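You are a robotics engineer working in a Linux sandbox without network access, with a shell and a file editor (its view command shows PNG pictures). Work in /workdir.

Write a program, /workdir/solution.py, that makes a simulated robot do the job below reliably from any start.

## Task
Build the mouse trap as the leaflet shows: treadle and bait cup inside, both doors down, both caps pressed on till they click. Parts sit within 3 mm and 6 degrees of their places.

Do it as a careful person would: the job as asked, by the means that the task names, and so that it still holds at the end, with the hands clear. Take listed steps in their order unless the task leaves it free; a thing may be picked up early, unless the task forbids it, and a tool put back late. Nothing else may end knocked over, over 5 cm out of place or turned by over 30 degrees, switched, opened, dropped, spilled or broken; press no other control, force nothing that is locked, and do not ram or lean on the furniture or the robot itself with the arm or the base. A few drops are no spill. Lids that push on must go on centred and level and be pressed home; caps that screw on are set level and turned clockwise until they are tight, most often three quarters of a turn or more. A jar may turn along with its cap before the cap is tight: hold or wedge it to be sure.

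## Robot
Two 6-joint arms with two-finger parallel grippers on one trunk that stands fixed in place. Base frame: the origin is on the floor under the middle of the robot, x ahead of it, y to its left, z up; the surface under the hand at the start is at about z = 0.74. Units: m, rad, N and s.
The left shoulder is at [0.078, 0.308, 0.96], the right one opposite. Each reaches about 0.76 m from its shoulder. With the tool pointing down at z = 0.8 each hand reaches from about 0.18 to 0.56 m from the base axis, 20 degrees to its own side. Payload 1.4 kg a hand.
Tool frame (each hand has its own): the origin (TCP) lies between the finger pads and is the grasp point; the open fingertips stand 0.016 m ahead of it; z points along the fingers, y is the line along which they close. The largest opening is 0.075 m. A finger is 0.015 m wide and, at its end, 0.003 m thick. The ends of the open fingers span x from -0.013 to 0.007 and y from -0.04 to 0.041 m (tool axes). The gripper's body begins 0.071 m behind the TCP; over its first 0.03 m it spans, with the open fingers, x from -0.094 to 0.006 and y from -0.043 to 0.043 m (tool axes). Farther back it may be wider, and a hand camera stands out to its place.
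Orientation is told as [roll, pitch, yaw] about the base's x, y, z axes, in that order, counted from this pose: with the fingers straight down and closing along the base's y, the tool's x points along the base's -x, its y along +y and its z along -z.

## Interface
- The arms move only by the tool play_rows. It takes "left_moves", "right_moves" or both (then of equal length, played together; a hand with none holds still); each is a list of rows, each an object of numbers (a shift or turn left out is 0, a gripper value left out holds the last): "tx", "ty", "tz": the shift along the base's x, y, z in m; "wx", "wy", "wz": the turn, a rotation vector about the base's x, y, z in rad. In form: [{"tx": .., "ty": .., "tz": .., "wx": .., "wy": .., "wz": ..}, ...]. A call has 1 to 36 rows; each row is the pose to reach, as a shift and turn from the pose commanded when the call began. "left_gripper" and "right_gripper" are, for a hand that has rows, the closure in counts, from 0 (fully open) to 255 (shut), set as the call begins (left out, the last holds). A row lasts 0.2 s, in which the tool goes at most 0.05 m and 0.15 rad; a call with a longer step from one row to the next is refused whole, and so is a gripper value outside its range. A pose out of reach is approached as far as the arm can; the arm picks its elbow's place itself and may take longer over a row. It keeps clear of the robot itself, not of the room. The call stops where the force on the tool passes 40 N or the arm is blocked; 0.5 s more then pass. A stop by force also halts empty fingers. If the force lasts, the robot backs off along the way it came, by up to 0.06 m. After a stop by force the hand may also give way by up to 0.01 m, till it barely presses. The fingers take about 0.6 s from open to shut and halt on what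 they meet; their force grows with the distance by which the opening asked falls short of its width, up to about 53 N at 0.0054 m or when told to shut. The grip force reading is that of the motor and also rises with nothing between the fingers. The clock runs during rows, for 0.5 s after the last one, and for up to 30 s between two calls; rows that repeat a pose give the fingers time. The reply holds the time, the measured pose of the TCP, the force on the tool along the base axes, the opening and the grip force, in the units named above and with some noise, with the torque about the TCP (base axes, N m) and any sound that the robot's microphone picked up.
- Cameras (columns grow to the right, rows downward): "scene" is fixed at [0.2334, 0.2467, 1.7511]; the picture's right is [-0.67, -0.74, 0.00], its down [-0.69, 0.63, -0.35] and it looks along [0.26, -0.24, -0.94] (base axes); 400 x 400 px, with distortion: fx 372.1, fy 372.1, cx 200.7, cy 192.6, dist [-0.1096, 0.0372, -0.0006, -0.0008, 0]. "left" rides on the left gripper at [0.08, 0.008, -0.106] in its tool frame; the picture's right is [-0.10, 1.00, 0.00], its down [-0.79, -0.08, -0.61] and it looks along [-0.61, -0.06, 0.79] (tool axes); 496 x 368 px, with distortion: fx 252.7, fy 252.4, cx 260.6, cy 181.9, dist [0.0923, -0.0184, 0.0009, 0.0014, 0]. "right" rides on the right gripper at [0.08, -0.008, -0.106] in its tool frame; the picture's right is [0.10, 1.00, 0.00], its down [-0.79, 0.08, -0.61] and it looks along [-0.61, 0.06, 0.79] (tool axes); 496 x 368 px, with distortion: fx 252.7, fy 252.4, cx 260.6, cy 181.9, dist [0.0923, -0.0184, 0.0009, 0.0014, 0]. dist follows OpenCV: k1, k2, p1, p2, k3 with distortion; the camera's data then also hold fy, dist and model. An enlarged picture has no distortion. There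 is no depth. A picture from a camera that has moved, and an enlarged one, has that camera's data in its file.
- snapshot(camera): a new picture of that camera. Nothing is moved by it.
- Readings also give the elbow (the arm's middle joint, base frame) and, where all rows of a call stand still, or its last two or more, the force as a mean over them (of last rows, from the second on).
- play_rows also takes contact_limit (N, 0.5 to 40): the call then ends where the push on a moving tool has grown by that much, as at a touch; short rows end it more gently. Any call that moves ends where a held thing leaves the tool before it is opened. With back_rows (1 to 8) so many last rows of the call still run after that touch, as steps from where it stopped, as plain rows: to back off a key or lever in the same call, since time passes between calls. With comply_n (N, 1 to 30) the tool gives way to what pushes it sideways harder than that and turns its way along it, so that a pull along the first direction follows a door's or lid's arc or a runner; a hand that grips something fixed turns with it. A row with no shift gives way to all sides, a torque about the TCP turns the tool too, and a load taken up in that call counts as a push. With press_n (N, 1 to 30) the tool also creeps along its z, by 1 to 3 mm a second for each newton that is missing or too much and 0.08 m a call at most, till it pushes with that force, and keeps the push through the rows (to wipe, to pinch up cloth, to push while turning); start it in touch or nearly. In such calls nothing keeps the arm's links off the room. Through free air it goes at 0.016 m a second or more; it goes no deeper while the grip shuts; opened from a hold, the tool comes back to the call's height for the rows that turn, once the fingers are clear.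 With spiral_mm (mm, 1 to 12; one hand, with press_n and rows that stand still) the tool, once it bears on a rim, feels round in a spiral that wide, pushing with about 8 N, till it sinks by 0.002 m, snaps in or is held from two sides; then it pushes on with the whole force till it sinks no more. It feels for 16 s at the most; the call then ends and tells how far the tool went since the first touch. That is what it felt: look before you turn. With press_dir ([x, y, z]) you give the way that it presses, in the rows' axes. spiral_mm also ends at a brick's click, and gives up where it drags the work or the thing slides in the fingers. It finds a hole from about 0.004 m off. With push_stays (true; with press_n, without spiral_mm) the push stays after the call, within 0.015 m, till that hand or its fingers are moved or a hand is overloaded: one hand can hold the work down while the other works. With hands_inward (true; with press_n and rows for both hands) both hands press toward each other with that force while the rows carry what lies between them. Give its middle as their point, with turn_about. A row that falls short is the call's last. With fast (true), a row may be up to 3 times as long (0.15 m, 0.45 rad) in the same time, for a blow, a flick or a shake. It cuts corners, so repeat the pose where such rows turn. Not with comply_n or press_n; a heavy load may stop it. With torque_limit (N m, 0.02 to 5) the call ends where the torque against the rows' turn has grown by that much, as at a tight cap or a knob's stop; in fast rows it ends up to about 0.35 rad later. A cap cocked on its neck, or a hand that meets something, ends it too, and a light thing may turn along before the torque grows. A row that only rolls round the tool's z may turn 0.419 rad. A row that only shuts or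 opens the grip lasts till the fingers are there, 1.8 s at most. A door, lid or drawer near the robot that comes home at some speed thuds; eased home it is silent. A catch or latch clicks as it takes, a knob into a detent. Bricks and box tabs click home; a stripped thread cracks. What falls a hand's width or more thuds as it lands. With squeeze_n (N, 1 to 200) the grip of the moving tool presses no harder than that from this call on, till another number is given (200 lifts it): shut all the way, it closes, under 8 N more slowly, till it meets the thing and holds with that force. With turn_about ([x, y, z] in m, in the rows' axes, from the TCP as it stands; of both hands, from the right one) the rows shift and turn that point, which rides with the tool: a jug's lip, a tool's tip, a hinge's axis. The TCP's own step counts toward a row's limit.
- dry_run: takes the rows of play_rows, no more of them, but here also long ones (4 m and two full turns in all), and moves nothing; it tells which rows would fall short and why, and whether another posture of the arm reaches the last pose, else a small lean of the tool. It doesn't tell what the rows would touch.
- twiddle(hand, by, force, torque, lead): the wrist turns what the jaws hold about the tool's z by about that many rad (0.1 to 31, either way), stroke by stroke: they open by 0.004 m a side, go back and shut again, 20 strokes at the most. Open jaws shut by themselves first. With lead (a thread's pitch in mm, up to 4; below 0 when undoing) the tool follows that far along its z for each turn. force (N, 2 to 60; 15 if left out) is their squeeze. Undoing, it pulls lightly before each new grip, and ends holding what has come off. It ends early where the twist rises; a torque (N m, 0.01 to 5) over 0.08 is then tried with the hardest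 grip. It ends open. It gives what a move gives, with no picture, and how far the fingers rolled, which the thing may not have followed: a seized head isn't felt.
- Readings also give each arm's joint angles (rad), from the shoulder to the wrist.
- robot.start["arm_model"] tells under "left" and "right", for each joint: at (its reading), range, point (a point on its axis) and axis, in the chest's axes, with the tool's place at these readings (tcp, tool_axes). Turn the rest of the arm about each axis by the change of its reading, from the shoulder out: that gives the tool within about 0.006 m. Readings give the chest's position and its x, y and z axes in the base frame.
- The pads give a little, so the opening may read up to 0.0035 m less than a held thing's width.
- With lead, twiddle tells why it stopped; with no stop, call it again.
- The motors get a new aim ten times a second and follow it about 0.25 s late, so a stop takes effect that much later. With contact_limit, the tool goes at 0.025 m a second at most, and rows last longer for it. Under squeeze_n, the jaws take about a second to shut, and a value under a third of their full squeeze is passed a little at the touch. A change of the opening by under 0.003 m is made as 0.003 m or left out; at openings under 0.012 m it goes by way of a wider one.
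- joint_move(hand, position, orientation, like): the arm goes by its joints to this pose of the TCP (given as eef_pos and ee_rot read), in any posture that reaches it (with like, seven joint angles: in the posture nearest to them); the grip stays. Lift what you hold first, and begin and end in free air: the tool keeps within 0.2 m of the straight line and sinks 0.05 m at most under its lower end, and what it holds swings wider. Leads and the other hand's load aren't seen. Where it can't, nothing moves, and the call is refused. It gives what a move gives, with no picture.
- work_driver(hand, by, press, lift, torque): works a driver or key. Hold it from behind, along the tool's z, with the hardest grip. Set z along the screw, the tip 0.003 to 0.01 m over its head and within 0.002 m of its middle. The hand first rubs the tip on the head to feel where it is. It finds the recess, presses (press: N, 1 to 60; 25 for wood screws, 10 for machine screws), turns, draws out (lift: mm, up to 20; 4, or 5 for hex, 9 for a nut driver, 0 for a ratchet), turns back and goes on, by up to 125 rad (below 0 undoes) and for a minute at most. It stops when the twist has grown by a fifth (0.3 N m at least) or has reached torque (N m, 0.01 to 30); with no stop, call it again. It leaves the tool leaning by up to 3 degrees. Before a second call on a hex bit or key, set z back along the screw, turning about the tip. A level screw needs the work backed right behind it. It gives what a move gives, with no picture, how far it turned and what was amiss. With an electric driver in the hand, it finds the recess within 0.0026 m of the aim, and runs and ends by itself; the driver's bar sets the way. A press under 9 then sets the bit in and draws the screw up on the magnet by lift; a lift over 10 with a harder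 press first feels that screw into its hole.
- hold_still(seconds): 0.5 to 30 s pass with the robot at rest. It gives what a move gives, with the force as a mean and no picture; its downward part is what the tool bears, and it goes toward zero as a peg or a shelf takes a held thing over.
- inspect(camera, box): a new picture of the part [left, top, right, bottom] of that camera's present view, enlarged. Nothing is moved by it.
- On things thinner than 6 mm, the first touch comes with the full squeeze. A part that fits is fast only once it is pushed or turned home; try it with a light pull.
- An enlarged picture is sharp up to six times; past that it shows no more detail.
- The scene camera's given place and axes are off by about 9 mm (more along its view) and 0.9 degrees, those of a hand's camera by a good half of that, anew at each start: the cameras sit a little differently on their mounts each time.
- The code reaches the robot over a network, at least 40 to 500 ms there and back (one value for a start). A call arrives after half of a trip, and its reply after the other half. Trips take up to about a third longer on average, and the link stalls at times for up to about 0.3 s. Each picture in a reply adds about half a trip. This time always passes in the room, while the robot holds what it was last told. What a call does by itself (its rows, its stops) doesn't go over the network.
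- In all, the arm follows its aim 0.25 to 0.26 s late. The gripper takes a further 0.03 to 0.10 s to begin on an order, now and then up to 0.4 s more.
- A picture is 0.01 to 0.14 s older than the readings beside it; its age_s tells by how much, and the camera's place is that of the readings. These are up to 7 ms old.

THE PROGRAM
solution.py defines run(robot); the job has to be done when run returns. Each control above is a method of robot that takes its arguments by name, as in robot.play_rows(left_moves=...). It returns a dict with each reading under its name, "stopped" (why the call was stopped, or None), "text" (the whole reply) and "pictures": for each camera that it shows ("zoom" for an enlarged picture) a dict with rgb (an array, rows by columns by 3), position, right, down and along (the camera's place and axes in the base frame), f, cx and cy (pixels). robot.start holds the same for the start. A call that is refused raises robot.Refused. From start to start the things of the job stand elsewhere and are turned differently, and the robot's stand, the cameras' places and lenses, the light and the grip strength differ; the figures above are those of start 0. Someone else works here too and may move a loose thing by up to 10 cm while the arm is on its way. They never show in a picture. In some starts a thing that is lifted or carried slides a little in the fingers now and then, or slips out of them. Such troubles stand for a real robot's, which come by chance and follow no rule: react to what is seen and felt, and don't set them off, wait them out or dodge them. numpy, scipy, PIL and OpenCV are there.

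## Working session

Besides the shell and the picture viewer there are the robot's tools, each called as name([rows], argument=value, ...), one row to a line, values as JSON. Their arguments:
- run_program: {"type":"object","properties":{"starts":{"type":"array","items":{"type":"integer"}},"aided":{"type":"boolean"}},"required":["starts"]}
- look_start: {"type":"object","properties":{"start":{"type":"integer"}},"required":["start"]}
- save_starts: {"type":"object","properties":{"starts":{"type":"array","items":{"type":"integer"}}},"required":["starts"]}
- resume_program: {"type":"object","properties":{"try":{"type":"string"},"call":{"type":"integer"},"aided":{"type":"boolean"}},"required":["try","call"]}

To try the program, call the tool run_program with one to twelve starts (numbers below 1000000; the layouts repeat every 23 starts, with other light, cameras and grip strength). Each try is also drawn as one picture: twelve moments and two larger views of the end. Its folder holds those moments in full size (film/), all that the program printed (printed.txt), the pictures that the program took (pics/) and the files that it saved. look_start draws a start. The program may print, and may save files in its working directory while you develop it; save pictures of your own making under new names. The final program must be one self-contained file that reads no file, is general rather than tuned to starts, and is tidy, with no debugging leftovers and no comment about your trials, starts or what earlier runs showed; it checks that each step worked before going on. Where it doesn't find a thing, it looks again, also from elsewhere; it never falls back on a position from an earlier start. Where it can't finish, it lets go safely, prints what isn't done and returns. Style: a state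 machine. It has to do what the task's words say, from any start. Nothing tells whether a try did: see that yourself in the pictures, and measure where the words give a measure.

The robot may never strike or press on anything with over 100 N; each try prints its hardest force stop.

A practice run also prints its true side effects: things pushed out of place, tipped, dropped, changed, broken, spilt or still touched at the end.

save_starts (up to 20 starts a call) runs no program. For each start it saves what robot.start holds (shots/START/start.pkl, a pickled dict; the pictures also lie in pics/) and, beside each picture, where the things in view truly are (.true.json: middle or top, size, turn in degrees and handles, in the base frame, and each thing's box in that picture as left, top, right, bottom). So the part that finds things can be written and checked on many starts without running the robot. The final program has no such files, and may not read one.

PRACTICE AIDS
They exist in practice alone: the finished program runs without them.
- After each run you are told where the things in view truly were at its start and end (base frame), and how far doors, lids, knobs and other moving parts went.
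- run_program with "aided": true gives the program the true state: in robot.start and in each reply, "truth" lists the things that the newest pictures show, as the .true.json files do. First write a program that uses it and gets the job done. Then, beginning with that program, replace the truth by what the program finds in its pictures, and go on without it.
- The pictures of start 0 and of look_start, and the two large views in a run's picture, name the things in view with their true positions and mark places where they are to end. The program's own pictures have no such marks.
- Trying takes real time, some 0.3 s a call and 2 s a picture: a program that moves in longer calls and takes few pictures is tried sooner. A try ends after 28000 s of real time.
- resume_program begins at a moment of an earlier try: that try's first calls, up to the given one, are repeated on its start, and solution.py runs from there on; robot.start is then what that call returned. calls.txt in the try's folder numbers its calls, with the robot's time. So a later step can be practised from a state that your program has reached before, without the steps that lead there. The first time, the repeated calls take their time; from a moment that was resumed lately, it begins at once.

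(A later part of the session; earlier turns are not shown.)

```bash
cd /workdir && cat src/h_plan.py src/i_eyes.py
```

```text
# ---------------------------------------------------------------- planning

DETOUR = 2.5


def way_up(hand, tool, rise, height, slant):
    """Joint angles from a tool pose up by height, or None.

    Above rise the hand backs off by that share of its lean, and it may be drawn in to stay in reach.
    """
    inward, way = unit((arm_base(hand.name) - tool[:3, 3]) * [1, 1, 0]), []
    back = -slant * tool[:3, 2] * [1, 1, 0] / max(-tool[2, 2], 0.6)
    for dz in np.r_[np.linspace(0, rise, int(rise / 0.025) + 2), np.linspace(rise, height, 5)[1:]]:
        pulls = np.arange(0, 0.1 if dz > rise else 0.001, 0.005)
        q = inverse(hand.name, np.array([shift(*(pull * inward + (dz - rise) * (dz > rise) * back + dz * Z)) @ tool
                                         for pull in pulls]))
        if not hand.allows(q).any():
            return None
        way.append(q[np.argmax(hand.allows(q))])
    return way


def rise_at(kind, seat=None):
    """How far a thing has to go straight up to be well clear of where it stands."""
    return seat.gate + 0.02 if seat else 0.04 if kind is DOOR else 0.025


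class Hold:
    """A hand holding a thing at pose T by a grip.

    opening is that of the fingers before or after, way leads up from there, and blockers are in the way.
    """

    def __init__(self, hand, thing, grip, T, seat, opening, way, blockers):
        self.hand, self.thing, self.grip, self.T, self.seat = hand, thing, grip, T, seat
        self.opening, self.way, self.blockers, self.cost = opening, way, blockers, grip.cost + DETOUR * len(blockers)
        self.rise, self.upper, self.local = rise_at(thing.kind, seat), way[-4:], None


class Planner:
    """Chooses the next thing to move, as a pair of holds: where it is taken and where it is put."""

    def __init__(self, world, hands):
        self.world, self.hands = world, hands
        self.failed, self.board_moves = [], 0

    def strains(self, hand, kind, poses, grip, seat=None):
        """The strain of holding a thing at each pose, in each of its like turns."""
        tools = poses[..., None, :, :] @ kind.turns @ grip.G
        return np.maximum(hand.strain(tools), hand.strain(shift(z=rise_at(kind, seat)) @ tools))

    def hidden(self, hold):
        """The share of the held thing that the hand's camera does not see, just above its place."""
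        thing, T = hold.thing, shift(z=hold.seat.gate - 0.004 if hold.seat else 0.004) @ hold.T
        points = apply(T, thing.shape.points[::len(thing.shape.points) // 20 + 1])
        camera, lens = T @ hold.grip.G @ hold.hand.mount(), hold.hand.lens
        eye, hidden = camera[:3, 3], ~lens.shows(lens.pixels(apply(inv(camera), points)), 10)
        for other in self.world.things:
            if other is not thing and other.kind is not RACK and np.linalg.norm(other.T[:2, 3] - T[:2, 3]) < 0.2:
                hidden |= other.shape.hides(apply(inv(other.T), eye), apply(inv(other.T), points))
        return hidden.mean()

    def hold_at(self, hand, thing, grip, T, seat):
        """The hold on the thing at just this pose; None if it is out of reach or something fixed is in the way."""
        world, tool, rise = self.world, T @ grip.G, rise_at(thing.kind, seat)
        least = snug(thing.shape, grip)
        if least > OPEN - 7 * MM:
            return None
        opening = np.clip(least + (10 if seat else 19) * MM, 13 * MM, OPEN)
        gripper, movable = gripper_shape(opening), set(world.of(*PARTS)) - set(world.of(DOOR))
        height = max(rise + 0.01, SAFE_Z - min(lowest(gripper, tool), lowest(thing.shape, T)))
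        swung_to = tool @ inv(grip.after.G)
        found = []
        for slant in (0.7, 0):
            way = way_up(hand, tool, rise, height, slant)
            if way is None:
                continue
            hit = {one for q in way for one in world.in_way(hand.name, q, [(gripper, np.eye(4))], [thing], -MM * bool(seat))}
            hit |= {one for one in world.things if grip.after is not grip and one is not thing
                    and not apart(thing.shape, swung_to, one.shape, one.T, 2 * MM)}
            if hit <= movable:
                found.append(Hold(hand, thing, grip, T, seat, opening, way, [one for one in world.things if one in hit]))
                if not hit:
                    break
        return min(found, key=lambda hold: hold.cost, default=None)

    def hold(self, hand, thing, grip, T, seat=None):
        """The best hold with this hand and grip on the thing at pose T or a like one, or None."""
        strains, best = self.strains(hand, thing.kind, T, grip, seat), None
        for k in np.argsort(strains)[:12]:
            if strains[k] + grip.cost >= (best.cost - 0.1 if best else np.inf):
                break
            hold = self.hold_at(hand, thing, grip, T @ thing.kind.turns[k], seat)
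            if hold:
                apart_from = [gap(tool, hold.T @ grip.G) for one, tool in self.failed if one is hand]
                hold.cost += strains[k] + 3 * self.hidden(hold) + sum(d < 0.02 and a < 0.15 for d, a in apart_from)
                best = hold if not best or hold.cost < best.cost else best
        return best

    def holds(self, thing, T, seat=None, slack=2.2):
        """The holds on the thing at pose T that are within slack of the best one, best first."""
        tries = [(self.strains(hand, thing.kind, T, grip, seat).min() + grip.cost, hand, grip)
                 for hand in self.hands for grip in thing.kind.grips if not seat or grip.after is grip]
        found, best = [], np.inf
        for least, hand, grip in sorted(tries, key=lambda one: one[0]):
            if least >= best + slack:
                break
            hold = self.hold(hand, thing, grip, T, seat)
            if hold:
                found, best = found + [hold], min(best, hold.cost)
        return sorted(found, key=lambda hold: hold.cost)

    def viewpoints(self, hand, points, count, other):
        """Postures in which the hand's camera sees the points above the fingers, near by and unlike each other."""
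        q = np.random.default_rng(0).uniform((-0.8, -0.6, 0.9, -0.3, 1.0, -1.6), (1.5, 1.2, 2.6, 1.4, 2.15, 1.6), (40000, 6))
        tools = forward(hand.name, q)
        cameras = tools @ hand.mount()
        C = (points - cameras[:, None, :3, 3]) @ cameras[:, :3, :3]
        uv = hand.lens.pixels(C)
        good = (hand.lens.shows(uv, 25).all(1) & (uv[..., 1].mean(1) < hand.lens.centre[1] - 25)
                & (tools[:, 2, 3] > SAFE_Z + 0.08) & (tools[:, 2, 2] < -0.6))
        q, distance, novelty = q[good], np.linalg.norm(C[good].mean(1), axis=1), np.full(good.sum(), 1.5)
        while count and np.isfinite(novelty).any():
            k = np.argmax(novelty - 3 * distance)
            novelty[k] = -np.inf
            if (not self.world.in_way(hand.name, q[k], BARE_HAND, margin=0.05)
                    and self.world.route(hand, q[k], other) is not None):
                yield q[k]
                count, novelty = count - 1, np.minimum(novelty, np.linalg.norm((q - q[k]) * [1.5, 1, 1, 1, 1.5, 0.6], axis=1))

    def spots(self, kind, yaws):
        """Poses all over the table."""
        x, y, yaw = np.meshgrid(np.arange(0.2, 0.72, 0.025), np.arange(-0.6, 0.6, 0.025), yaws)
        poses = turn(2, yaw.ravel())
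        poses[:, :3, 3] = np.c_[x.ravel(), y.ravel(), np.full(x.size, kind.rest)]
        return poses[np.minimum(*self.world.table.inside(poses[:, :3, 3])) > 0.04]

    def set_down(self, picks, onward=(), reserved=()):
        """The best of the picks with a hold on a free spot from which one of the onward holds can follow."""
        thing, best = picks[0].thing, (np.inf, None, None)
        kind, world, picks, onward = thing.kind, self.world, picks[:8], (onward or picks)[:8]
        spots = self.spots(kind, [0] if kind.round else np.arange(0, 360 / kind.folds, 30) * DEG)
        room = world.room(kind.shape, spots, [one for one in world.things + list(reserved) if one is not thing])
        spots, room = spots[room > 0.025], room[room > 0.025]
        crowd = 12 * np.maximum(0.11 - room, 0) + 0.5 * np.linalg.norm(spots[:, :2, 3] - thing.T[:2, 3], axis=1)
        there, on = (np.array([hold.cost + self.strains(hold.hand, kind, spots, hold.grip.after).min(1)
                               + hold.grip.after.cost for hold in holds]) for holds in (picks, onward))
        estimates = crowd + there.min(0) + on.min(0)
        for n in np.argsort(estimates)[:200]:
            if estimates[n] >= best[0] - 0.2:
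                break
            pick, last = picks[np.argmin(there[:, n])], onward[np.argmin(on[:, n])]
            place = self.hold(pick.hand, thing, pick.grip.after, spots[n])
            again = place and not place.blockers and self.hold(last.hand, thing, last.grip.after, spots[n])
            if again:
                best = min(best, (crowd[n] + pick.cost + place.cost + again.cost + last.cost, pick, place),
                           key=lambda option: option[0])
        return best

    def cleared(self, pick, place, depth=2):
        """The move itself, or the one that first takes a loose thing out of its way."""
        for hold in (pick, place):
            if hold.blockers:
                space = Thing(Kind("hand", gripper_shape(hold.opening)), hold.T @ hold.grip.G)
                return self.aside(hold.blockers[0], [space], depth)
        return pick, place

    def aside(self, thing, reserved, depth=2):
        picks = self.holds(thing, thing.T)
        _, pick, place = self.set_down(picks, (), reserved) if picks and depth else (None, None, None)
        return pick and self.cleared(pick, place, depth - 1)

    def part_move(self, seat):
        """The next move that brings a part to this seat, or nearer to it; None if there is none."""
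        options, things = [], self.world.of(seat.kind)
        for thing in things:
            T = self.world.board.T @ seat.T
            picks = self.holds(thing, thing.T, None, np.inf if seat.kind is DOOR else 2.2)
            places = self.holds(thing, T, seat, np.inf if seat.kind is DOOR else 2.2)
            direct = [(pick.cost + place.cost, pick, place) for pick in picks for place in places
                      if pick.hand is place.hand and pick.grip.after is place.grip]
            options += direct
            if picks and places and seat.kind is not DOOR and all(option[0] > DETOUR + 0.5 for option in direct):
                cost, pick, place = self.set_down(picks, places)
                options += [(cost + DETOUR, pick, place)] if pick else []
        moves = (self.cleared(pick, place) for _, pick, place in sorted(options, key=lambda option: option[0])[:4])
        move = next(filter(None, moves), None)
        if move:
            move[1].local = inv(self.world.board.T) @ move[1].T
        return move

    def board_costs(self, poses):
        """An estimate of how awkward the rest of the work is with the board at each of these poses."""
        total = np.zeros(len(poses))
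        for seat in self.world.open_seats():
            kind, best = seat.kind, np.full(len(poses), 12.0)
            if kind not in (GUIDE, TUNNEL, DOOR, HANDLE):
                continue
            starts = np.array([thing.T for thing in self.world.of(kind)])
            for hand in self.hands:
                for grip in kind.grips:
                    if grip.after is grip and grip.cost < 1.15:
                        pick = self.strains(hand, kind, starts, grip).min(1).mean() + grip.cost
                        pick = pick if kind is DOOR else min(pick, DETOUR + 1)
                        place = self.strains(hand, kind, poses @ seat.T, grip, seat).min(1) + grip.cost
                        best = np.minimum(best, pick + 1.5 * place)
            total += best
        return total

    def board_move(self, worth):
        """A move that brings the board to a place that is better by more than worth, or makes room there."""
        world, board = self.world, self.world.board
        now = self.board_costs(board.T[None])[0] - worth
        if now < 0 or self.board_moves > 2:
            return None
        spots = self.spots(BOARD, yaw_of(board.T) + np.arange(-90, 91, 15) * DEG)
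        spots = spots[np.hypot(spots[:, 0, 3], spots[:, 1, 3]) < 0.58]
        spots = spots[world.room(board.shape, spots, world.of(FRAME, RACK, LEAFLET)) > 0.02]
        costs = (self.board_costs(spots) + 3 * np.linalg.norm(spots[:, :2, 3] - board.T[:2, 3], axis=1)
                 + np.array([abs(yaw_of(inv(board.T) @ T)) for T in spots]))
        spots, costs, loose = spots[costs < now], costs[costs < now], world.of(*PARTS)
        room = np.array([world.room(board.shape, spots, [thing]) for thing in loose])
        costs += np.where(room < 0.014, DETOUR, 15 * np.maximum(0.035 - room, 0)).sum(0)
        picks = self.holds(board, board.T, None, 1.2) if (costs < now).any() else []
        for n in np.argsort(costs)[:40 if picks else 0]:
            if costs[n] >= now:
                break
            usable = [(pick.cost + self.strains(pick.hand, BOARD, spots[n], pick.grip)[0], pick)
                      for pick in picks]
            for cost, pick in sorted(usable, key=lambda option: option[0])[:3]:
                place = self.hold(pick.hand, board, pick.grip, spots[n])
                if place:
                    crowding = [thing for thing, distance in zip(loose, room[:, n]) if distance < 0.014]
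                    move = self.aside(crowding[0], [Thing(BOARD, spots[n])]) if crowding else self.cleared(pick, place)
                    if move:
                        return move
        return None

    def next_move(self):
        return (not self.world.built and self.board_move(DETOUR) or self.part_move(self.world.open_seats()[0])
                or self.world.of(TUNNEL) and self.board_move(0.5) or None)


# ---------------------------------------------------------------- looking

GOOD_FIT = 0.45
FINE, COARSE = (5, 3.5, 2.5, 1.5, 1), (12, 10, 8, 6, 4, 2.5, 1.5, 1)
HALF_TURN = turn(2, np.pi)


def levelled(kind, T):
    return flat(*T[:2, 3], kind.rest, yaw_of(T))


def best_of(matches):
    return max(matches, key=lambda match: match.quality * min(1, match.count / 12))


def track(views, shape, T, prior, screens, reach, widths=FINE):
    """The better of the fits from the expected pose and from the likeliest place within reach of it."""
    view = views[0]
    offset, _ = slide(view, shape, T, min(reach * view.f / max(apply(T, shape.middle)[2], 0.1), 150), screens,
                      2.0 if widths is FINE else 3.0)
    starts = [T] + [swung(view, shape, T, offset)] * bool(np.linalg.norm(offset) > 2)
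    return best_of([fit(views, shape, start, prior, screens, widths, T) for start in starts])


class Eyes:
    """Keeps the world and the calibration in step with what the cameras show."""

    def __init__(self, robot, world, hands, calibration):
        self.robot, self.world, self.hands, self.calibration = robot, world, hands, calibration

    def scene_view(self):
        whole = self.robot.snapshot(camera="scene")["pictures"]["scene"]
        size = np.tile(whole["rgb"].shape[1::-1], 2)
        boxes = [(size * [x, y, x + 6, y + 6] // 16).tolist() for y in (0, 5, 10) for x in (0, 5, 10)]
        view = stitched(whole, [self.robot.inspect(camera="scene", box=box)["pictures"]["zoom"] for box in boxes])
        camera = self.calibration.scene()
        self.world.table.take_in(View(whole), camera)
        view.blind |= silhouette(view, FRAME.shape.corners[:1], inv(camera))
        for hand in self.hands:
            blind_arm(view, camera, hand.name, hand.joints())
        return view, camera

    def hand_view(self, hand):
        view = hand.picture()
        fingers = silhouette(view, gripper_shape(hand.width, False).corners, inv(hand.mount()))
        view.blind |= cv2.dilate(fingers, np.ones((11, 11)))
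        return view, hand.camera()

    def screens(self, hand, *skip):
        """All that may hide something from the hand's camera."""
        back = inv(hand.camera())
        if hand.load:
            hand.load.T = hand.tool() @ hand.hold
        return [(gripper_shape(hand.width, False), inv(hand.mount()), MM)] + [
            (thing.shape, back @ thing.T, 0.5 * MM) for thing in self.world.things[1:] if thing not in skip]

    def find_bench(self, view, camera):
        """Finds the leaflet and the board in a view of the scene camera."""
        world, calibration = self.world, self.calibration
        sight = Sight(view, camera, world.table)
        leaflet = sight.search(LEAFLET)
        if leaflet is not None:
            world.things = [thing for thing in world.things if thing.kind is not LEAFLET]
            world.add(LEAFLET, leaflet)
            sight.cover(LEAFLET.shape, leaflet)
        board = None if world.board else sight.search(BOARD)
        if board is not None:
            calibration.set_board(levelled(BOARD, board), 0.05)
            expected = calibration.expect(lambda: inv(calibration.scene()) @ calibration.board())
            calibration.absorb(expected, fit([view], BOARD.shape, expected[0], np.linalg.inv(expected[2])))
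            world.board = world.add(BOARD, calibration.board())

    def audit(self, view, camera, things):
        """Forgets those of the things in whose place the bare table shows."""
        sight = Sight(view, camera, self.world.table, self.world.of(LEAFLET, BOARD))
        for thing in things:
            if sight.bare(thing):
                self.world.forget(thing)

    def take_stock(self, view, camera):
        """Searches a view for the parts that are missing."""
        world = self.world
        sight = Sight(view, camera, world.table, world.of(LEAFLET, BOARD, *PARTS) + world.ghosts)
        for kind in PARTS:
            while kind in world.missing() and (T := sight.search(kind)) is not None:
                sight.cover(kind.shape, world.add(kind, levelled(kind, T)).T)
            for rack in world.of(RACK) if kind is DOOR else ():
                sight.cover(rack.shape, rack.T)

    def measure_fingers(self, hand, reach):
        """Learns from the fingers in the picture how the camera sits on the hand."""
        shape = finger_outline(hand.width)
        view = hand.picture(apply(hand.tool(), shape.points), 30)
        expected = T, _, S = self.calibration.expect(lambda: inv(hand.mount()))
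        start = glided(view, shape, T, slide(view, shape, T, reach)[0], Z)
        match = fit([view], shape, start, np.linalg.inv(S), (), (8, 5, 3, 2, 1.2, 1) if reach > 5 else (3, 2, 1.2, 1), T)
        if match.quality > 0.3:
            self.calibration.absorb(expected, match)

    def expect_board(self, hand):
        return self.calibration.expect(lambda: inv(hand.camera()) @ self.calibration.board(), hand.name)

    def measure_board(self, hand, views, reach=0.01, learn=True):
        """The board's pose as the hand sees it, or None. Without learn the arm may be bent by a push."""
        board, screens = self.world.board, self.screens(hand, self.world.board)
        expected = T, _, S = self.expect_board(hand)
        slack = carried(inv(T) @ inv(hand.mount()))
        slack = 0 if learn else slack @ np.linalg.inv(belief(3, 0.7)) @ slack.T
        match = track(views, board.shape, T, np.linalg.inv(S + slack), screens, reach, FINE if reach < 0.02 else COARSE)
        if match.quality < GOOD_FIT or match.count < 30:
            return None
        seen = hand.camera() @ match.T
        if learn:
            surprise = log6(inv(T) @ match.T)
            match.chi = surprise @ np.linalg.solve(S, surprise)
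            if match.chi > 40:
                self.calibration.loosen_board(np.linalg.norm(surprise[:3]) + MM)
                expected = self.expect_board(hand)
                match = fit(views, board.shape, match.T, np.linalg.inv(expected[2]), screens, mean=T)
            self.calibration.absorb(expected, match)
            board.T = self.calibration.board()
            seen = hand.camera() @ match.T
        return seen

    def measure_loose(self, hand, thing):
        """The pose of a thing on the table as the hand sees it from near by, or None."""
        view = hand.picture(apply(thing.T, thing.shape.hull), 25)
        if thing is self.world.board:
            return self.measure_board(hand, [view])
        camera, screens = hand.camera(), self.screens(hand, thing)
        prior = on_table(thing.T, 4, 0.5 if thing.kind.round else 4)
        match = track([view], thing.shape, inv(camera) @ thing.T, prior, screens, 6 * MM)
        if thing.kind.folds == 1:
            other = track([view], thing.shape, match.T @ HALF_TURN, prior, screens, 3 * MM)
            match = other if other.quality > match.quality + 0.02 else match
        if match.quality < GOOD_FIT:
            return None
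        self.world.move(thing, levelled(thing.kind, camera @ match.T))
        return camera @ match.T

    def find_again(self, hand, thing):
        """Looks for a part in and round the place where it was last seen; tells whether it is found."""
        world, kind = self.world, thing.kind
        view, camera = self.hand_view(hand)
        screens, back = self.screens(hand, thing, thing.stand), inv(camera)
        known = [one for one in world.of(LEAFLET, BOARD, *PARTS) if one is not thing]
        places = [thing.T, Sight(view, camera, world.table, known).search(kind)]
        matches = [track([view], thing.shape, back @ T, on_table(T, 5, 0.5 if kind.round else 5), screens, 8 * MM)
                   for T in places if T is not None]
        matches[0].quality += 0.05
        match = best_of(matches)
        self.audit(view, camera, [one for one in self.near(thing.T) if one is not thing])
        if match.quality < GOOD_FIT:
            return False
        T = levelled(kind, camera @ match.T)
        world.move(thing, min(T @ kind.turns, key=lambda like: gap(like, thing.T)[1]))
        return self.measure_loose(hand, thing) is not None or gap(thing.T, places[0])[0] > 0.02

    def near(self, T):
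        return [one for one in self.world.of(*PARTS) if np.linalg.norm(one.T[:2, 3] - T[:2, 3]) < 0.16]

    def measure_held(self, hand):
        """Measures how the thing sits in the fingers; returns the picture."""
        thing, mount = hand.load, hand.mount()
        view = hand.picture(apply(hand.tool() @ hand.hold, thing.shape.hull), 40)
        screens, (mean, prior) = self.screens(hand, thing), hand.held
        match = fit([view], thing.shape, inv(mount) @ hand.hold, prior, screens, FINE, inv(mount) @ mean)
        if match.quality < max(GOOD_FIT, thing.quality - 0.12):
            wide = in_fingers(hand.hold, 6, 12)
            slips = [PAD @ exp6([x * MM, 0, z * MM, 0, angle * DEG, 0]) @ inv(PAD) @ hand.hold
                     for x, z in ((0, 0), (0, 4), (0, 8), (4, 2), (-4, 2)) for angle in (0, -7, 7, -16, 16)]
            other = best_of([fit([view], thing.shape, inv(mount) @ T, wide, screens, (8, 5, 3, 1.5, 1)) for T in slips])
            if other.quality > max(GOOD_FIT, match.quality + 0.08):
                match, hand.held = other, (mount @ other.T, in_fingers(mount @ other.T, 2, 4))
        thing.quality = match.quality
        if match.quality > 0.3:
            hand.hold = mount @ match.T
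        return view

    def measure_built(self, hand, kind, local, rest):
        """The pose on the board of a part that should be at local, or None; rest is the board without it."""
        board = self.world.board
        views = [hand.picture(apply(board.T @ local, kind.shape.hull), 40), hand.picture()]
        board.shape = joined([(rest, np.eye(4)), (kind.shape, local)])
        seen = self.measure_board(hand, views)
        board.shape = rest
        if seen is None:
            return None
        T = inv(hand.camera()) @ seen
        prior = belief((2, 2, 1.5), (2, 2, 0.5 if kind.round else 3))
        match = track(views[:1], kind.shape, T @ local, prior, self.screens(hand, board) + [(rest, T, 0)], 5 * MM)
        return inv(T) @ match.T if match.quality > GOOD_FIT else None
```

```bash
cd /workdir && cat src/j_job.py dev/build.sh dev/hook.py dev/trace.py dev/cl.py dev/ov.py dev/ed.py
```

```text
# ---------------------------------------------------------------- the state machine

MOST_TROUBLES = 14
HEADINGS = {"left": (0, 0.5, 1.0), "right": (0, 0.5)}


def resting(heading):
    return np.r_[heading, REST[1:]]


def offset(shape, A, B):
    """How far the lower corners of a shape lie apart at two poses: sideways at most, and in height on average."""
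    foot = shape.hull[shape.hull[:, 2] < shape.low[2] + 3 * MM]
    if np.ptp(foot, axis=0).max() < 0.03:
        foot = foot.mean(0, keepdims=True)
    d = apply(A, foot) - apply(B, foot)
    return np.linalg.norm(d[:, :2], axis=1).max(), d[:, 2].mean()


class Job:
    """Each state is a method that returns the next state. A state that cannot go on raises Trouble."""

    def __init__(self, robot):
        self.robot, self.world = robot, World()
        self.calibration = Calibration(View(robot.start["pictures"]["scene"]).T)
        self.hands = [Hand(robot, name, self.calibration) for name in SIDE]
        self.eyes = Eyes(robot, self.world, self.hands, self.calibration)
        self.planner = Planner(self.world, self.hands)
        self.pick = self.place = self.goal = None
        self.troubles = self.jams = 0

    def run(self):
        state = self.locate
        while state:
            try:
                state = state()
            except (Trouble, self.robot.Refused) as trouble:
                print(f"{state.__name__}: {trouble}")
                self.troubles += 1
                state = self.recover if self.troubles <= MOST_TROUBLES else self.give_up

    # ------------------------------------------------------------ moves that several states share

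    def other(self, hand):
        return self.hands[hand is self.hands[0]]

    def travel(self, hand, goal):
        way = self.world.route(hand, goal, self.other(hand))
        if way is None:
            raise Trouble("there is no clear way")
        hand.travel(way, 0.025 if hand.load else 0.04)

    def park(self, hand, heading=None):
        """Draws the arm in, turned to that heading or else as far outward as the walls allow."""
        for heading in (-0.7, -0.35, 0) if heading is None else (heading,):
            if not self.world.board or not self.world.in_way(hand.name, resting(heading), BARE_HAND, margin=0.04):
                break
        if np.abs(hand.joints() - resting(heading)).max() < 0.12:
            return
        if self.world.board:
            self.travel(hand, resting(heading))
        else:
            hand.travel([resting(heading)], 0.04)

    def scene_views(self):
        """Views of the scene camera, the arms standing each time where they hide least of what is not yet seen."""
        eye = self.calibration.scene()[:3, 3]
        x, y = np.mgrid[0.2:0.72:0.03, -0.5:0.55:0.03].reshape(2, -1)
        rays = unit(np.c_[x, y, np.full(len(x), TABLE_Z)] - eye)
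        for _ in range(3):
            unseen = np.zeros(len(rays), bool)
            for hand in self.hands:
                centres = balls(hand.name, np.array([resting(heading) for heading in HEADINGS[hand.name]]))
                hidden = (np.linalg.norm(np.cross(centres[:, :, None] - eye, rays), axis=-1) < RADII[:, None] + 0.03).any(1)
                best = np.argmin(hidden.sum(1))
                self.park(hand, HEADINGS[hand.name][best])
                unseen |= hidden[best]
            yield self.eyes.scene_view()
            rays = rays[unseen]

    def hand_views(self):
        """Views of the hands' cameras over all of the table."""
        for hand in self.hands:
            self.park(self.other(hand))
            for x, y in (0.35, 0.12), (0.6, 0.12), (0.55, 0.4), (0.28, 0.45):
                patch = np.array([(x + dx, y * SIDE[hand.name] + dy, TABLE_Z) for dx in (-0.1, 0.1) for dy in (-0.15, 0.15)])
                for q in self.planner.viewpoints(hand, patch, 1, self.other(hand)):
                    self.travel(hand, q)
                    yield self.eyes.hand_view(hand)

    def sight_goal(self, learn=True):
        """Measures the held thing and the board, and from them where the thing has to go."""
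        hand = self.place.hand
        seen = self.eyes.measure_board(hand, [hand.picture(), self.eyes.measure_held(hand)], learn=learn)
        if seen is None:
            raise Trouble("the board is not seen")
        self.goal = seen @ self.place.local

    def off_goal(self):
        hand = self.place.hand
        return offset(hand.load.shape, hand.tool() @ hand.hold, self.goal)

    # ------------------------------------------------------------ getting to know the table

    def locate(self):
        for view, camera in self.scene_views():
            self.eyes.find_bench(view, camera)
            if self.world.board and self.world.of(LEAFLET):
                return self.calibrate
        raise Trouble("the board or the leaflet is not found")

    def calibrate(self):
        board = self.world.board
        for hand in self.hands:
            self.park(self.other(hand))
            for k, width in enumerate((OPEN, 0.05, 0.025)):
                hand.grip(width)
                self.eyes.measure_fingers(hand, 3 if k else 50)
            good = 0
            for q in self.planner.viewpoints(hand, apply(board.T, board.shape.corners[0]), 9, self.other(hand)):
                self.travel(hand, q)
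                view = hand.picture(apply(board.T, board.shape.hull), 20 if good > 1 else 60)
                good += self.eyes.measure_board(hand, [view], 0.1) is not None
                if good == 5:
                    break
            if good < 3:
                raise Trouble("the hand's camera does not find the board")
        self.world.table.start_anew()
        views = self.scene_views()
        view, camera = next(views)
        self.eyes.find_bench(view, camera)
        self.eyes.take_stock(view, camera)
        return self.survey

    def survey(self):
        for views in self.scene_views(), self.hand_views():
            while self.world.missing() and (lookout := next(views, None)):
                self.eyes.take_stock(*lookout)
        if self.world.missing():
            self.world.ghosts = []
            raise Trouble("not found: " + ", ".join(kind.name for kind in self.world.missing()))
        return self.plan

    # ------------------------------------------------------------ moving one thing

    def plan(self):
        if not self.world.open_seats():
            return self.review
        if self.world.missing():
            return self.survey
        move = self.planner.next_move()
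        if not move:
            raise Trouble(f"no way to fetch the {self.world.open_seats()[0].kind.name}")
        self.pick, self.place = move
        return self.approach

    def approach(self):
        pick, hand, thing = self.pick, self.pick.hand, self.pick.thing
        self.world.move(thing, pick.T)
        self.park(self.other(hand))
        hand.grip(pick.opening)
        self.travel(hand, pick.way[-1])
        if thing is self.world.board:
            if self.eyes.measure_board(hand, [hand.picture()], 0.1) is None:
                raise Trouble("the board is not seen")
        elif not self.eyes.find_again(hand, thing):
            self.world.forget(thing)
            raise Trouble(f"the {thing.kind.name} is not where it was")
        distance, angle = gap(thing.T, pick.T)
        if distance > 8 * MM or angle > 10 * DEG or self.world.missing():
            return self.plan
        return self.grasp

    def grasp(self):
        pick, hand, thing = self.pick, self.pick.hand, self.pick.thing
        above, seen, via = shift(z=pick.rise), thing.T, pick.upper[::-1]
        for _ in range(4):
            hand.settle(above @ seen @ pick.grip.G, via)
            seen, via = self.eyes.measure_loose(hand, thing), []
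            if seen is None:
                raise Trouble(f"the {thing.kind.name} is not seen")
            if gap(thing.T, pick.T)[1] > 20 * DEG:
                return self.withdraw
            if gap(hand.tool(), above @ seen @ pick.grip.G)[0] < 1.5 * MM:
                break
        goal = seen @ pick.grip.G
        if not hand.lower(goal, 12):
            raise Trouble(f"the fingers do not get down to the {thing.kind.name}")
        hand.grip(0, thing.kind.squeeze)
        if not -4.5 * MM < hand.width - pick.grip.width < 2.5 * MM:
            raise Trouble(f"the fingers do not hold the {thing.kind.name} as they should")
        slip = log6(inv(hand.tool() @ PAD) @ goal @ PAD) * [1, 0, 1, 0, 1, 0]
        hand.take(thing, PAD @ exp6(slip) @ inv(PAD) @ inv(pick.grip.after.G))
        return self.lift

    def withdraw(self):
        self.pick.hand.travel(self.pick.upper, 0.02)
        return self.plan

    def lift(self):
        pick, hand = self.pick, self.pick.hand
        hand.travel(hand.line(shift(z=pick.rise) @ hand.tool()), 0.006, pick.upper)
        self.eyes.measure_held(hand)
        return self.carry

    def carry(self):
        place, hand = self.place, self.place.hand
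        self.travel(hand, place.way[-1])
        self.jams = 0
        if not place.seat:
            return self.set_down
        if self.eyes.measure_board(hand, [hand.picture()], 0.1) is None:
            raise Trouble("the board is not seen")
        self.eyes.measure_held(hand)
        self.goal = self.world.board.T @ place.local
        hand.settle(shift(z=place.rise - 0.005) @ self.goal @ inv(hand.hold), place.upper[::-1])
        self.sight_goal()
        return self.line_up

    def set_down(self):
        place, hand = self.place, self.place.hand
        self.eyes.measure_held(hand)
        hand.settle(shift(z=place.rise) @ place.T @ inv(hand.hold), place.upper[::-1])
        self.eyes.measure_held(hand)
        hand.lower(shift(z=-2 * MM) @ place.T @ inv(hand.hold), 6)
        return self.release

    def line_up(self):
        place, hand = self.place, self.place.hand
        for attempt in range(6):
            hand.settle(shift(z=place.seat.gate) @ self.goal @ inv(hand.hold))
            self.sight_goal()
            if self.off_goal()[0] < (0.5 + 0.1 * attempt) * MM:
                break
        return self.insert

    def insert(self):
        place, hand = self.place, self.place.hand
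        hand.follow(hand.line(shift(z=-2 * MM) @ self.goal @ inv(hand.hold)), 0.005, contact_limit=10)
        self.sight_goal(learn=False)
        if place.seat.kind is CAP:
            return self.press
        for _ in range(2):
            height = self.off_goal()[1]
            if height < 1.5 * MM:
                return self.release
            hand.push(min(height, 4 * MM) + MM, 10)
            self.sight_goal(learn=False)
        if self.off_goal()[1] < 2 * MM:
            return self.release
        self.jams += 1
        if self.jams > 4:
            raise Trouble(f"the {place.seat.kind.name} does not go into its place")
        hand.travel(hand.line(shift(z=place.seat.gate + 4 * MM - self.off_goal()[1]) @ hand.tool()), 0.006)
        self.calibration.loosen_board(MM)
        self.sight_goal()
        return self.line_up

    def press(self):
        hand = self.place.hand
        for _ in range(8):
            hand.push(5 * MM, 30)
            self.sight_goal(learn=False)
            if "click" in hand.text:
                break
        return self.release

    def release(self):
        place, hand, thing = self.place, self.place.hand, self.place.thing
        hand.relax()
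        thing.T = levelled(thing.kind, hand.tool() @ hand.hold)
        hand.load = None
        hand.grip(place.opening)
        hand.travel(hand.line(shift(z=0.03) @ hand.tool()), 0.006)
        if place.seat:
            return self.check
        hand.travel(place.upper, 0.02)
        if thing is self.world.board:
            self.planner.board_moves += 1
            self.calibration.set_board(thing.T, 4 * MM)
            self.eyes.measure_board(hand, [hand.picture()], 0.03)
        else:
            self.eyes.find_again(hand, thing)
        return self.plan

    def check(self):
        place, hand, thing, world = self.place, self.place.hand, self.place.thing, self.world
        world.forget(thing)
        self.calibration.loosen_board(0.3 * MM)
        local = self.eyes.measure_built(hand, thing.kind, place.local, world.board.shape)
        hand.travel(hand.line(shift(z=max(place.rise - 0.03, 0)) @ hand.tool()), 0.01, place.upper)
        if local is None:
            raise Trouble(f"the {thing.kind.name} is not seen in its place")
        distance, angle = gap(local, place.local)
        if distance > 2.5 * MM or angle > 5 * DEG:
            raise Trouble(f"the {thing.kind.name} does not sit in its place")
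        world.build_in(thing, place.seat, place.local)
        return self.plan

    # ------------------------------------------------------------ ending

    def review(self):
        for hand in self.hands:
            self.park(hand)
        print("The trap is built.")

    def recover(self):
        return self.give_up

    def give_up(self):
        print("Not built in:", ", ".join(seat.kind.name for seat in self.world.open_seats()))


def run(robot):
    Job(robot).run()
#!/bin/bash
# build.sh final | dev | <experiment file>
cd /workdir
case "$1" in
 final) cat src/*.py > solution.py;;
 dev) cat src/*.py dev/hook.py dev/trace.py > solution.py;;
 *) cat src/*.py "$1" dev/hook.py > solution.py;;
esac
python -c "import ast;ast.parse(open('solution.py').read())" && wc -l solution.py

# ======================================================== development hook (not part of the final program)
import pickle as _pk, os as _os, time as _tm, traceback as _tb
np.set_printoptions(precision=4, suppress=True, linewidth=200)
class _Rec:
    def __init__(s, robot):
        s._r = robot; s.start = robot.start; s.Refused = robot.Refused; s.n = 0; s.truth = robot.start.get('truth')
        s.f = open('log.pks', 'wb'); s._put('start', {}, robot.start)
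    def _put(s, name, k, r):
        if isinstance(r, dict):
            r = dict(r); r['pictures'] = {c: {**p, 'rgb': cv2.imencode('.png', p['rgb'], [cv2.IMWRITE_PNG_COMPRESSION, 1])[1].tobytes()} for c, p in r.get('pictures', {}).items()}
        _pk.dump((name, k, r), s.f); s.f.flush()
    def __getattr__(s, name):
        def call(**k):
            s.n += 1; _G['n'] = s.n
            try: r = getattr(s._r, name)(**k)
            except s.Refused as e:
                s._put(name, k, 'refused: ' + str(e)); note('REFUSED', name, e); raise
            s._put(name, k, r)
            if r.get('truth'): s.truth = r['truth']
            if 'time' in r: _G['t'] = r['time']
            if r.get('stopped'): note('STOP', r['stopped'][:110])
            extra = {a: b for a, b in r.items() if not a.startswith(('left_', 'right_', 'chest', 'stop', 'time', 'text', 'pictures', 'truth')) and 'times; it has' not in a and 'joints allow' not in a and a != 'taken'}
            if extra: note('EXTRA', str(extra)[:300])
            return r
        return call
_G = {'n': 0, 't': 0, 'f': None, 'k': 0}
def note(*a):
    if _G['f'] is None: _G['f'] = open('notes.txt', 'w')
    print('[%d %.0fs]' % (_G['n'], _G['t']), *a, file=_G['f'], flush=True)
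def mmdeg(T):
    d = log6(T) if np.ndim(T) == 2 else T
    return '(%.2f %.2f %.2f | %.2f %.2f %.2f)' % (*(d[:3] / MM), *(d[3:] / DEG))
_run = run
def run(robot):
    t0 = _tm.process_time()
    try: _run(robot if isinstance(robot, _Rec) or type(robot).__name__ == "Replay" else _Rec(robot))
    except Exception:
        note(_tb.format_exc()); print(_tb.format_exc()[-600:])
    print('calls', _G['n'], 'cpu %.0f' % (_tm.process_time() - t0))

# ---- tracing
import functools as _ft
_G['shots'] = []; _G['truth'] = {}
def _draw(view, shape, T, screens, T0=None):
    im = np.ascontiguousarray(np.clip(view.rgb[:, :, ::-1] * 1.4, 0, 255).astype(np.uint8))
    i, X_, uv, n, _ = outline(view, shape, T, screens)
    for p, m in zip(uv, n):
        t = np.array([-m[1], m[0]]) * 0.7
        cv2.line(im, tuple(np.rint((p - t) * 16).astype(int).tolist()), tuple(np.rint((p + t) * 16).astype(int).tolist()), (255, 0, 255), 1, cv2.LINE_AA, 4)
    return np.ascontiguousarray(im[::-1, ::-1])
_fit = fit
def fit(views, shape, T, prior, screens=(), widths=(4, 2.5, 1.5, 1), mean=None):
    m = _fit(views, shape, T, prior, screens, widths, mean)
    m.dbg = (views, shape, screens, T if mean is None else mean); _G['last'] = m
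    return m
_best = best_of
def best_of(ms):
    m = _best(ms); _G['last'] = m; _G['all'] = ms
    return m
def _shot(tag):
    m = _G.get('last')
    if m is None: return ''
    views, shape, screens, mean = m.dbg
    _os.makedirs('ov', exist_ok=True); _G['k'] += 1
    im = _draw(views[0], shape, m.T, screens)
    cv2.putText(im, '%d c%d %s q%.2f' % (_G['k'], _G['n'], tag, m.quality), (4, 16), 0, 0.5, (0, 255, 255), 1, cv2.LINE_AA)
    cv2.imwrite('ov/%03d.jpg' % _G['k'], im, [cv2.IMWRITE_JPEG_QUALITY, 88])
    sd = np.sqrt(np.diag(np.linalg.inv(m.information)))
    return '#%d q%.2f n%d d%s sd(%.1f %.1f %.1f|%.1f %.1f %.1f)' % (_G['k'], m.quality, m.count, mmdeg(inv(mean) @ m.T), *(sd[:3] / MM), *(sd[3:] / DEG))
def _wrap(cls, name, after):
    f = getattr(cls, name)
    @_ft.wraps(f)
    def g(self, *a, **k):
        r = f(self, *a, **k); after(self, r, *a, **k); return r
    setattr(cls, name, g)
def _truth(job_robot, kind, T):
    c = [t for t in (job_robot.truth or []) if t['name'].split()[-1] == kind.name]
    if not c: return ''
    p = apply(T, kind.shape.middle)
    t = min(c, key=lambda t: np.hypot(*(p[:2] - t['centre'][:2]))); f = 360 / kind.folds
    return ' truth%s yaw%.0f' % (np.round((p - t['centre']) / MM, 1), (yaw_of(T) / DEG - t['yaw'] + f / 2) % f - f / 2)
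_wrap(Eyes, 'measure_fingers', lambda s, r, h, reach: note(' fingers', _shot('fingers')))
_wrap(Eyes, 'measure_board', lambda s, r, h, *a, **k: note(' board', _shot('board'), 'chi%.0f' % getattr(_G['last'], 'chi', -1), 'FAIL' if r is None else _truth(s.robot, BOARD, r)))
_wrap(Eyes, 'measure_loose', lambda s, r, h, th: th.kind is BOARD or note(' loose', _shot('loose'), 'FAIL' if r is None else _truth(s.robot, th.kind, r)))
_wrap(Eyes, 'measure_held', lambda s, r, h: note(' held', _shot('held'), 'w%.1f' % (h.width / MM), _truth(s.robot, h.load.kind, h.tool() @ h.hold)))
_wrap(Eyes, 'measure_built', lambda s, r, h, kind, local, rest: note(' built', _shot('built'), 'FAIL' if r is None else mmdeg(inv(local) @ r)))
_wrap(Eyes, 'take_stock', lambda s, r, *a: note(' stock', [t.kind.name + _truth(s.robot, t.kind, t.T) for t in s.world.of(*PARTS)], 'missing', [k.name for k in s.world.missing()]))
_wrap(World, 'forget', lambda s, r, th: note(' forget', th.kind.name))
_wrap(Hand, 'settle', lambda s, r, T, via=(): note(' settle', mmdeg(np.r_[s.tool()[:3, 3] - T[:3, 3], log6(inv(T) @ s.tool())[3:]]), 'lag', np.round(s.lag * 1e3)))
_wrap(Hand, 'lower', lambda s, r, T, limit: note(' lower', r, mmdeg(np.r_[s.tool()[:3, 3] - T[:3, 3], log6(inv(T) @ s.tool())[3:]])))
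_wrap(Hand, 'grip', lambda s, r, w, *a: note(' grip %.1f -> %.1f' % (w / MM, s.width / MM)))
_rd = Hand.read
def _read(s, reply):
    _rd(s, reply); s.force = reply.get(s.name + '_ft_force')
Hand.read = _read
_wrap(Job, 'sight_goal', lambda s, r, **k: note('  off', mmdeg(inv(s.goal) @ s.place.hand.tool() @ s.place.hand.hold), 'side %.2f up %.2f' % tuple(np.array(s.off_goal()) / MM), 'F', s.place.hand.force))
def _mv(s, r):
    if r: note('MOVE', r[0].thing.kind.name, r[0].hand.name, 'lean %.0f' % (np.arccos(-r[0].grip.G[2, 2]) / DEG), 'w%.0f' % (r[0].grip.width / MM), 'cost %.1f %.1f' % (r[0].cost, r[1].cost), r[0].T[:2, 3], '->', 'seat' if r[1].seat else r[1].T[:2, 3])
_wrap(Planner, 'next_move', _mv)
def _state(name):
    f = getattr(Job, name)
    @_ft.wraps(f)
    def g(self):
        note(name.upper(), 'cpu %.0f' % _tm.process_time())
        try: return f(self)
        except Trouble as t: note('TROUBLE', t); raise
    setattr(Job, name, g)
import re as _re, inspect as _ins
for _n, _f in list(vars(Job).items()):
    if callable(_f) and _f.__code__.co_argcount == 1 and not hasattr(_f, '__wrapped__') and _n not in ('run', 'off_goal') and not _ins.isgeneratorfunction(_f): _state(_n)
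exec(open('/workdir/dev/lib.py').read())
K={k.name:k for k in PARTS+(BOARD,LEAFLET,RACK)}
def load(kind):
    out=[]
    for r in sorted(glob.glob('/workdir/runs/013_*')):
        for d in pickle.load(open(r+'/close.pkl','rb')):
            if d['kind']==kind:
                d['view']=View(d['pic']);d['views']=[d['view']]+([View(d['whole'])] if d['whole'] else []);back=inv(d['camera']);d['run']=r
                d['screens']=[(gripper_shape(OPEN,False),inv(d['mount']),2*MM)]+[(K[n].shape,back@T,2*MM) for n,T in d['others']]
                out.append(d)
    return out
def first(d,shape,k):
    T=inv(d['camera'])@d['T'];pr=on_table(d['T'],6,0.5 if k.round else 4,2.5)
    ms=[track(d['views'],shape,T@F,on_table(d['T']@F,6,0.5 if k.round else 4,2.5),d['screens'],0.012,COARSE) for F in ([np.eye(4),HALF_TURN] if k is TREADLE else [np.eye(4)])]
    return ms

def refine(k,make,par,sig=None,D=None,rounds=((6,4),(4,3),(3,2),(2,1.5),(1.5,1.2),(1.2,1),(1,1)),show=9,minq=0.35):
    """par: dict of start values (mm); sig: dict of prior sd (default 1.5)"""
    D=D or load(k.name);names=list(par);x0=np.array([par[n] for n in names],float);x=x0.copy();sd=np.array([(sig or {}).get(n,1.5) for n in names])
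    mk=lambda x: make(**dict(zip(names,x)))
    shape=mk(x)
    for d in D:
        ms=first(d,shape,k);m=best_of(ms);d['fit']=m.T;d['mean']=inv(d['camera'])@levelled(k,d['camera']@m.T);d['q']=m.quality
    if k is TREADLE:
        for r in {d['run'] for d in D}:
            G=[d for d in D if d['run']==r];ref=max(G,key=lambda d:d['q'])
            votes=sum(np.sign(np.cos(yaw_of(d['camera']@d['fit'])-yaw_of(ref['camera']@ref['fit']))) for d in G)
            for d in G:
                if np.cos(yaw_of(d['camera']@d['fit'])-yaw_of(ref['camera']@ref['fit']))*votes<0: d['fit']=d['fit']@HALF_TURN;d['mean']=d['mean']@HALF_TURN
    for widths in rounds:
        shape=mk(x);pert=[]
        for j in range(len(x)):
            for e in (0.01,-0.01,0.003,-0.003):
                s=mk(x+e*np.eye(len(x))[j])
                if len(s.points)==len(shape.points) and np.abs(s.points-shape.points).max()<0.2*MM: pert.append((s,e));break
            else: pert.append((shape,1.0))
        H=np.diag(1/sd**2);b=(x0-x)/sd**2
        for d in D:
            pr=on_table(d['camera']@d['mean'],10,0.3 if k.round else 5,1.5);w=widths[-1]
            m=fit(d['views'],shape,d['fit'],pr,d['screens'],widths,d['mean']);T=d['fit']=m.T;d['q']=m.quality
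            if m.quality<minq*(w<1.6): continue
            n=len(x);A=np.zeros((6+n,6+n));g=np.zeros(6+n);A[:6,:6]=pr;g[:6]=-pr@log6(inv(d['mean'])@T)
            for v in d['views']:
                i,P,uv,nor,cue=outline(v,shape,T,d['screens'])
                if not len(i): continue
                off,pw=crossings(v,uv,nor,cue,w);like=pw*np.exp(-0.5*(off/w)**2);sh=like/(like.sum(1,keepdims=True)+0.15)*shape.weight[i][:,None]/(2*w*w)/4
                eye=inv(T)[:3,3];cols=[np.clip(((v.pixels(apply(T,s.contour(eye)[0][i]))-uv)*nor).sum(1)/e,-30,30) for s,e in pert]
                J=np.c_[slopes(v,T,P,nor),np.array(cols).T];A+=J.T@(J*sh.sum(1)[:,None]);g+=J.T@(sh*off).sum(1)
            Z_=np.linalg.solve(A[:6,:6],A[:6,6:]);H+=A[6:,6:]-A[6:,:6]@Z_;b+=g[6:]-Z_.T@g[:6]
        x=x+1.3*np.linalg.solve(H,b)
    s_=np.sqrt(np.diag(np.linalg.inv(H)))
    print(k.name,' '.join('%s=%.2f%s'%(n,v,'(%.1f)'%e if e>0.1 else '') for n,v,e in zip(names,x,s_)))
    dz=[((d['camera']@d['fit'])[2,3]-k.rest)/MM for d in D]
    print(' q',np.round([d['q'] for d in D],2).tolist());print(' dz',np.round(dz,1).tolist(),'median %.2f'%np.median(dz))
    shape=mk(x);pick=D[::max(1,len(D)//show)][:show]
    sheet([draw(d['view'],[(shape,d['fit'],d['screens'])],gain=1.3) for d in pick],'/tmp/%s.png'%k.name,3,['%.2f'%d['q'] for d in pick])
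    return dict(zip(names,x)),D
import sys,cv2,glob,numpy as np
run=glob.glob('/workdir/runs/*'+sys.argv[1])[-1] if not sys.argv[1][0]=='/' else sys.argv[1]
run=sorted(glob.glob('/workdir/runs/*'+sys.argv[1]))[-1] if not sys.argv[1][0]=='/' else sys.argv[1]
ks=[]
for a in sys.argv[2:]:
    ks+=list(range(int(a.split('-')[0]),int(a.split('-')[-1])+1))
ims=[cv2.imread(f'{run}/ov/{k:03d}.jpg') for k in ks];ims=[cv2.resize(i,(496,369)) for i in ims if i is not None]
n=3 if len(ims)>4 else 2
if len(ims)<=2: ims=[cv2.resize(i,None,fx=1.5,fy=1.5,interpolation=cv2.INTER_CUBIC) for i in ims];n=len(ims)
while len(ims)%n: ims.append(ims[0]*0)
cv2.imwrite('/workdir/dev/o.png',np.vstack([np.hstack(ims[k:k+n]) for k in range(0,len(ims),n)]))
def sub(f,a,b,n=1):
    f=f if '/' in f else [x for x in __import__('glob').glob('/workdir/src/*.py') if x.split('/')[-1].startswith(f)][0]
    s=open(f).read()
    assert s.count(a)>=1,(f,a)
    assert n==0 or s.count(a)==1,('many',f,a)
    open(f,'w').write(s.replace(a,b))
def between(f,a,b,new):
    f=f if '/' in f else [x for x in __import__('glob').glob('/workdir/src/*.py') if x.split('/')[-1].startswith(f)][0]
    s=open(f).read();i=s.index(a);j=s.index(b,i) if b else len(s)
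    open(f,'w').write(s[:i]+new+s[j:])
```

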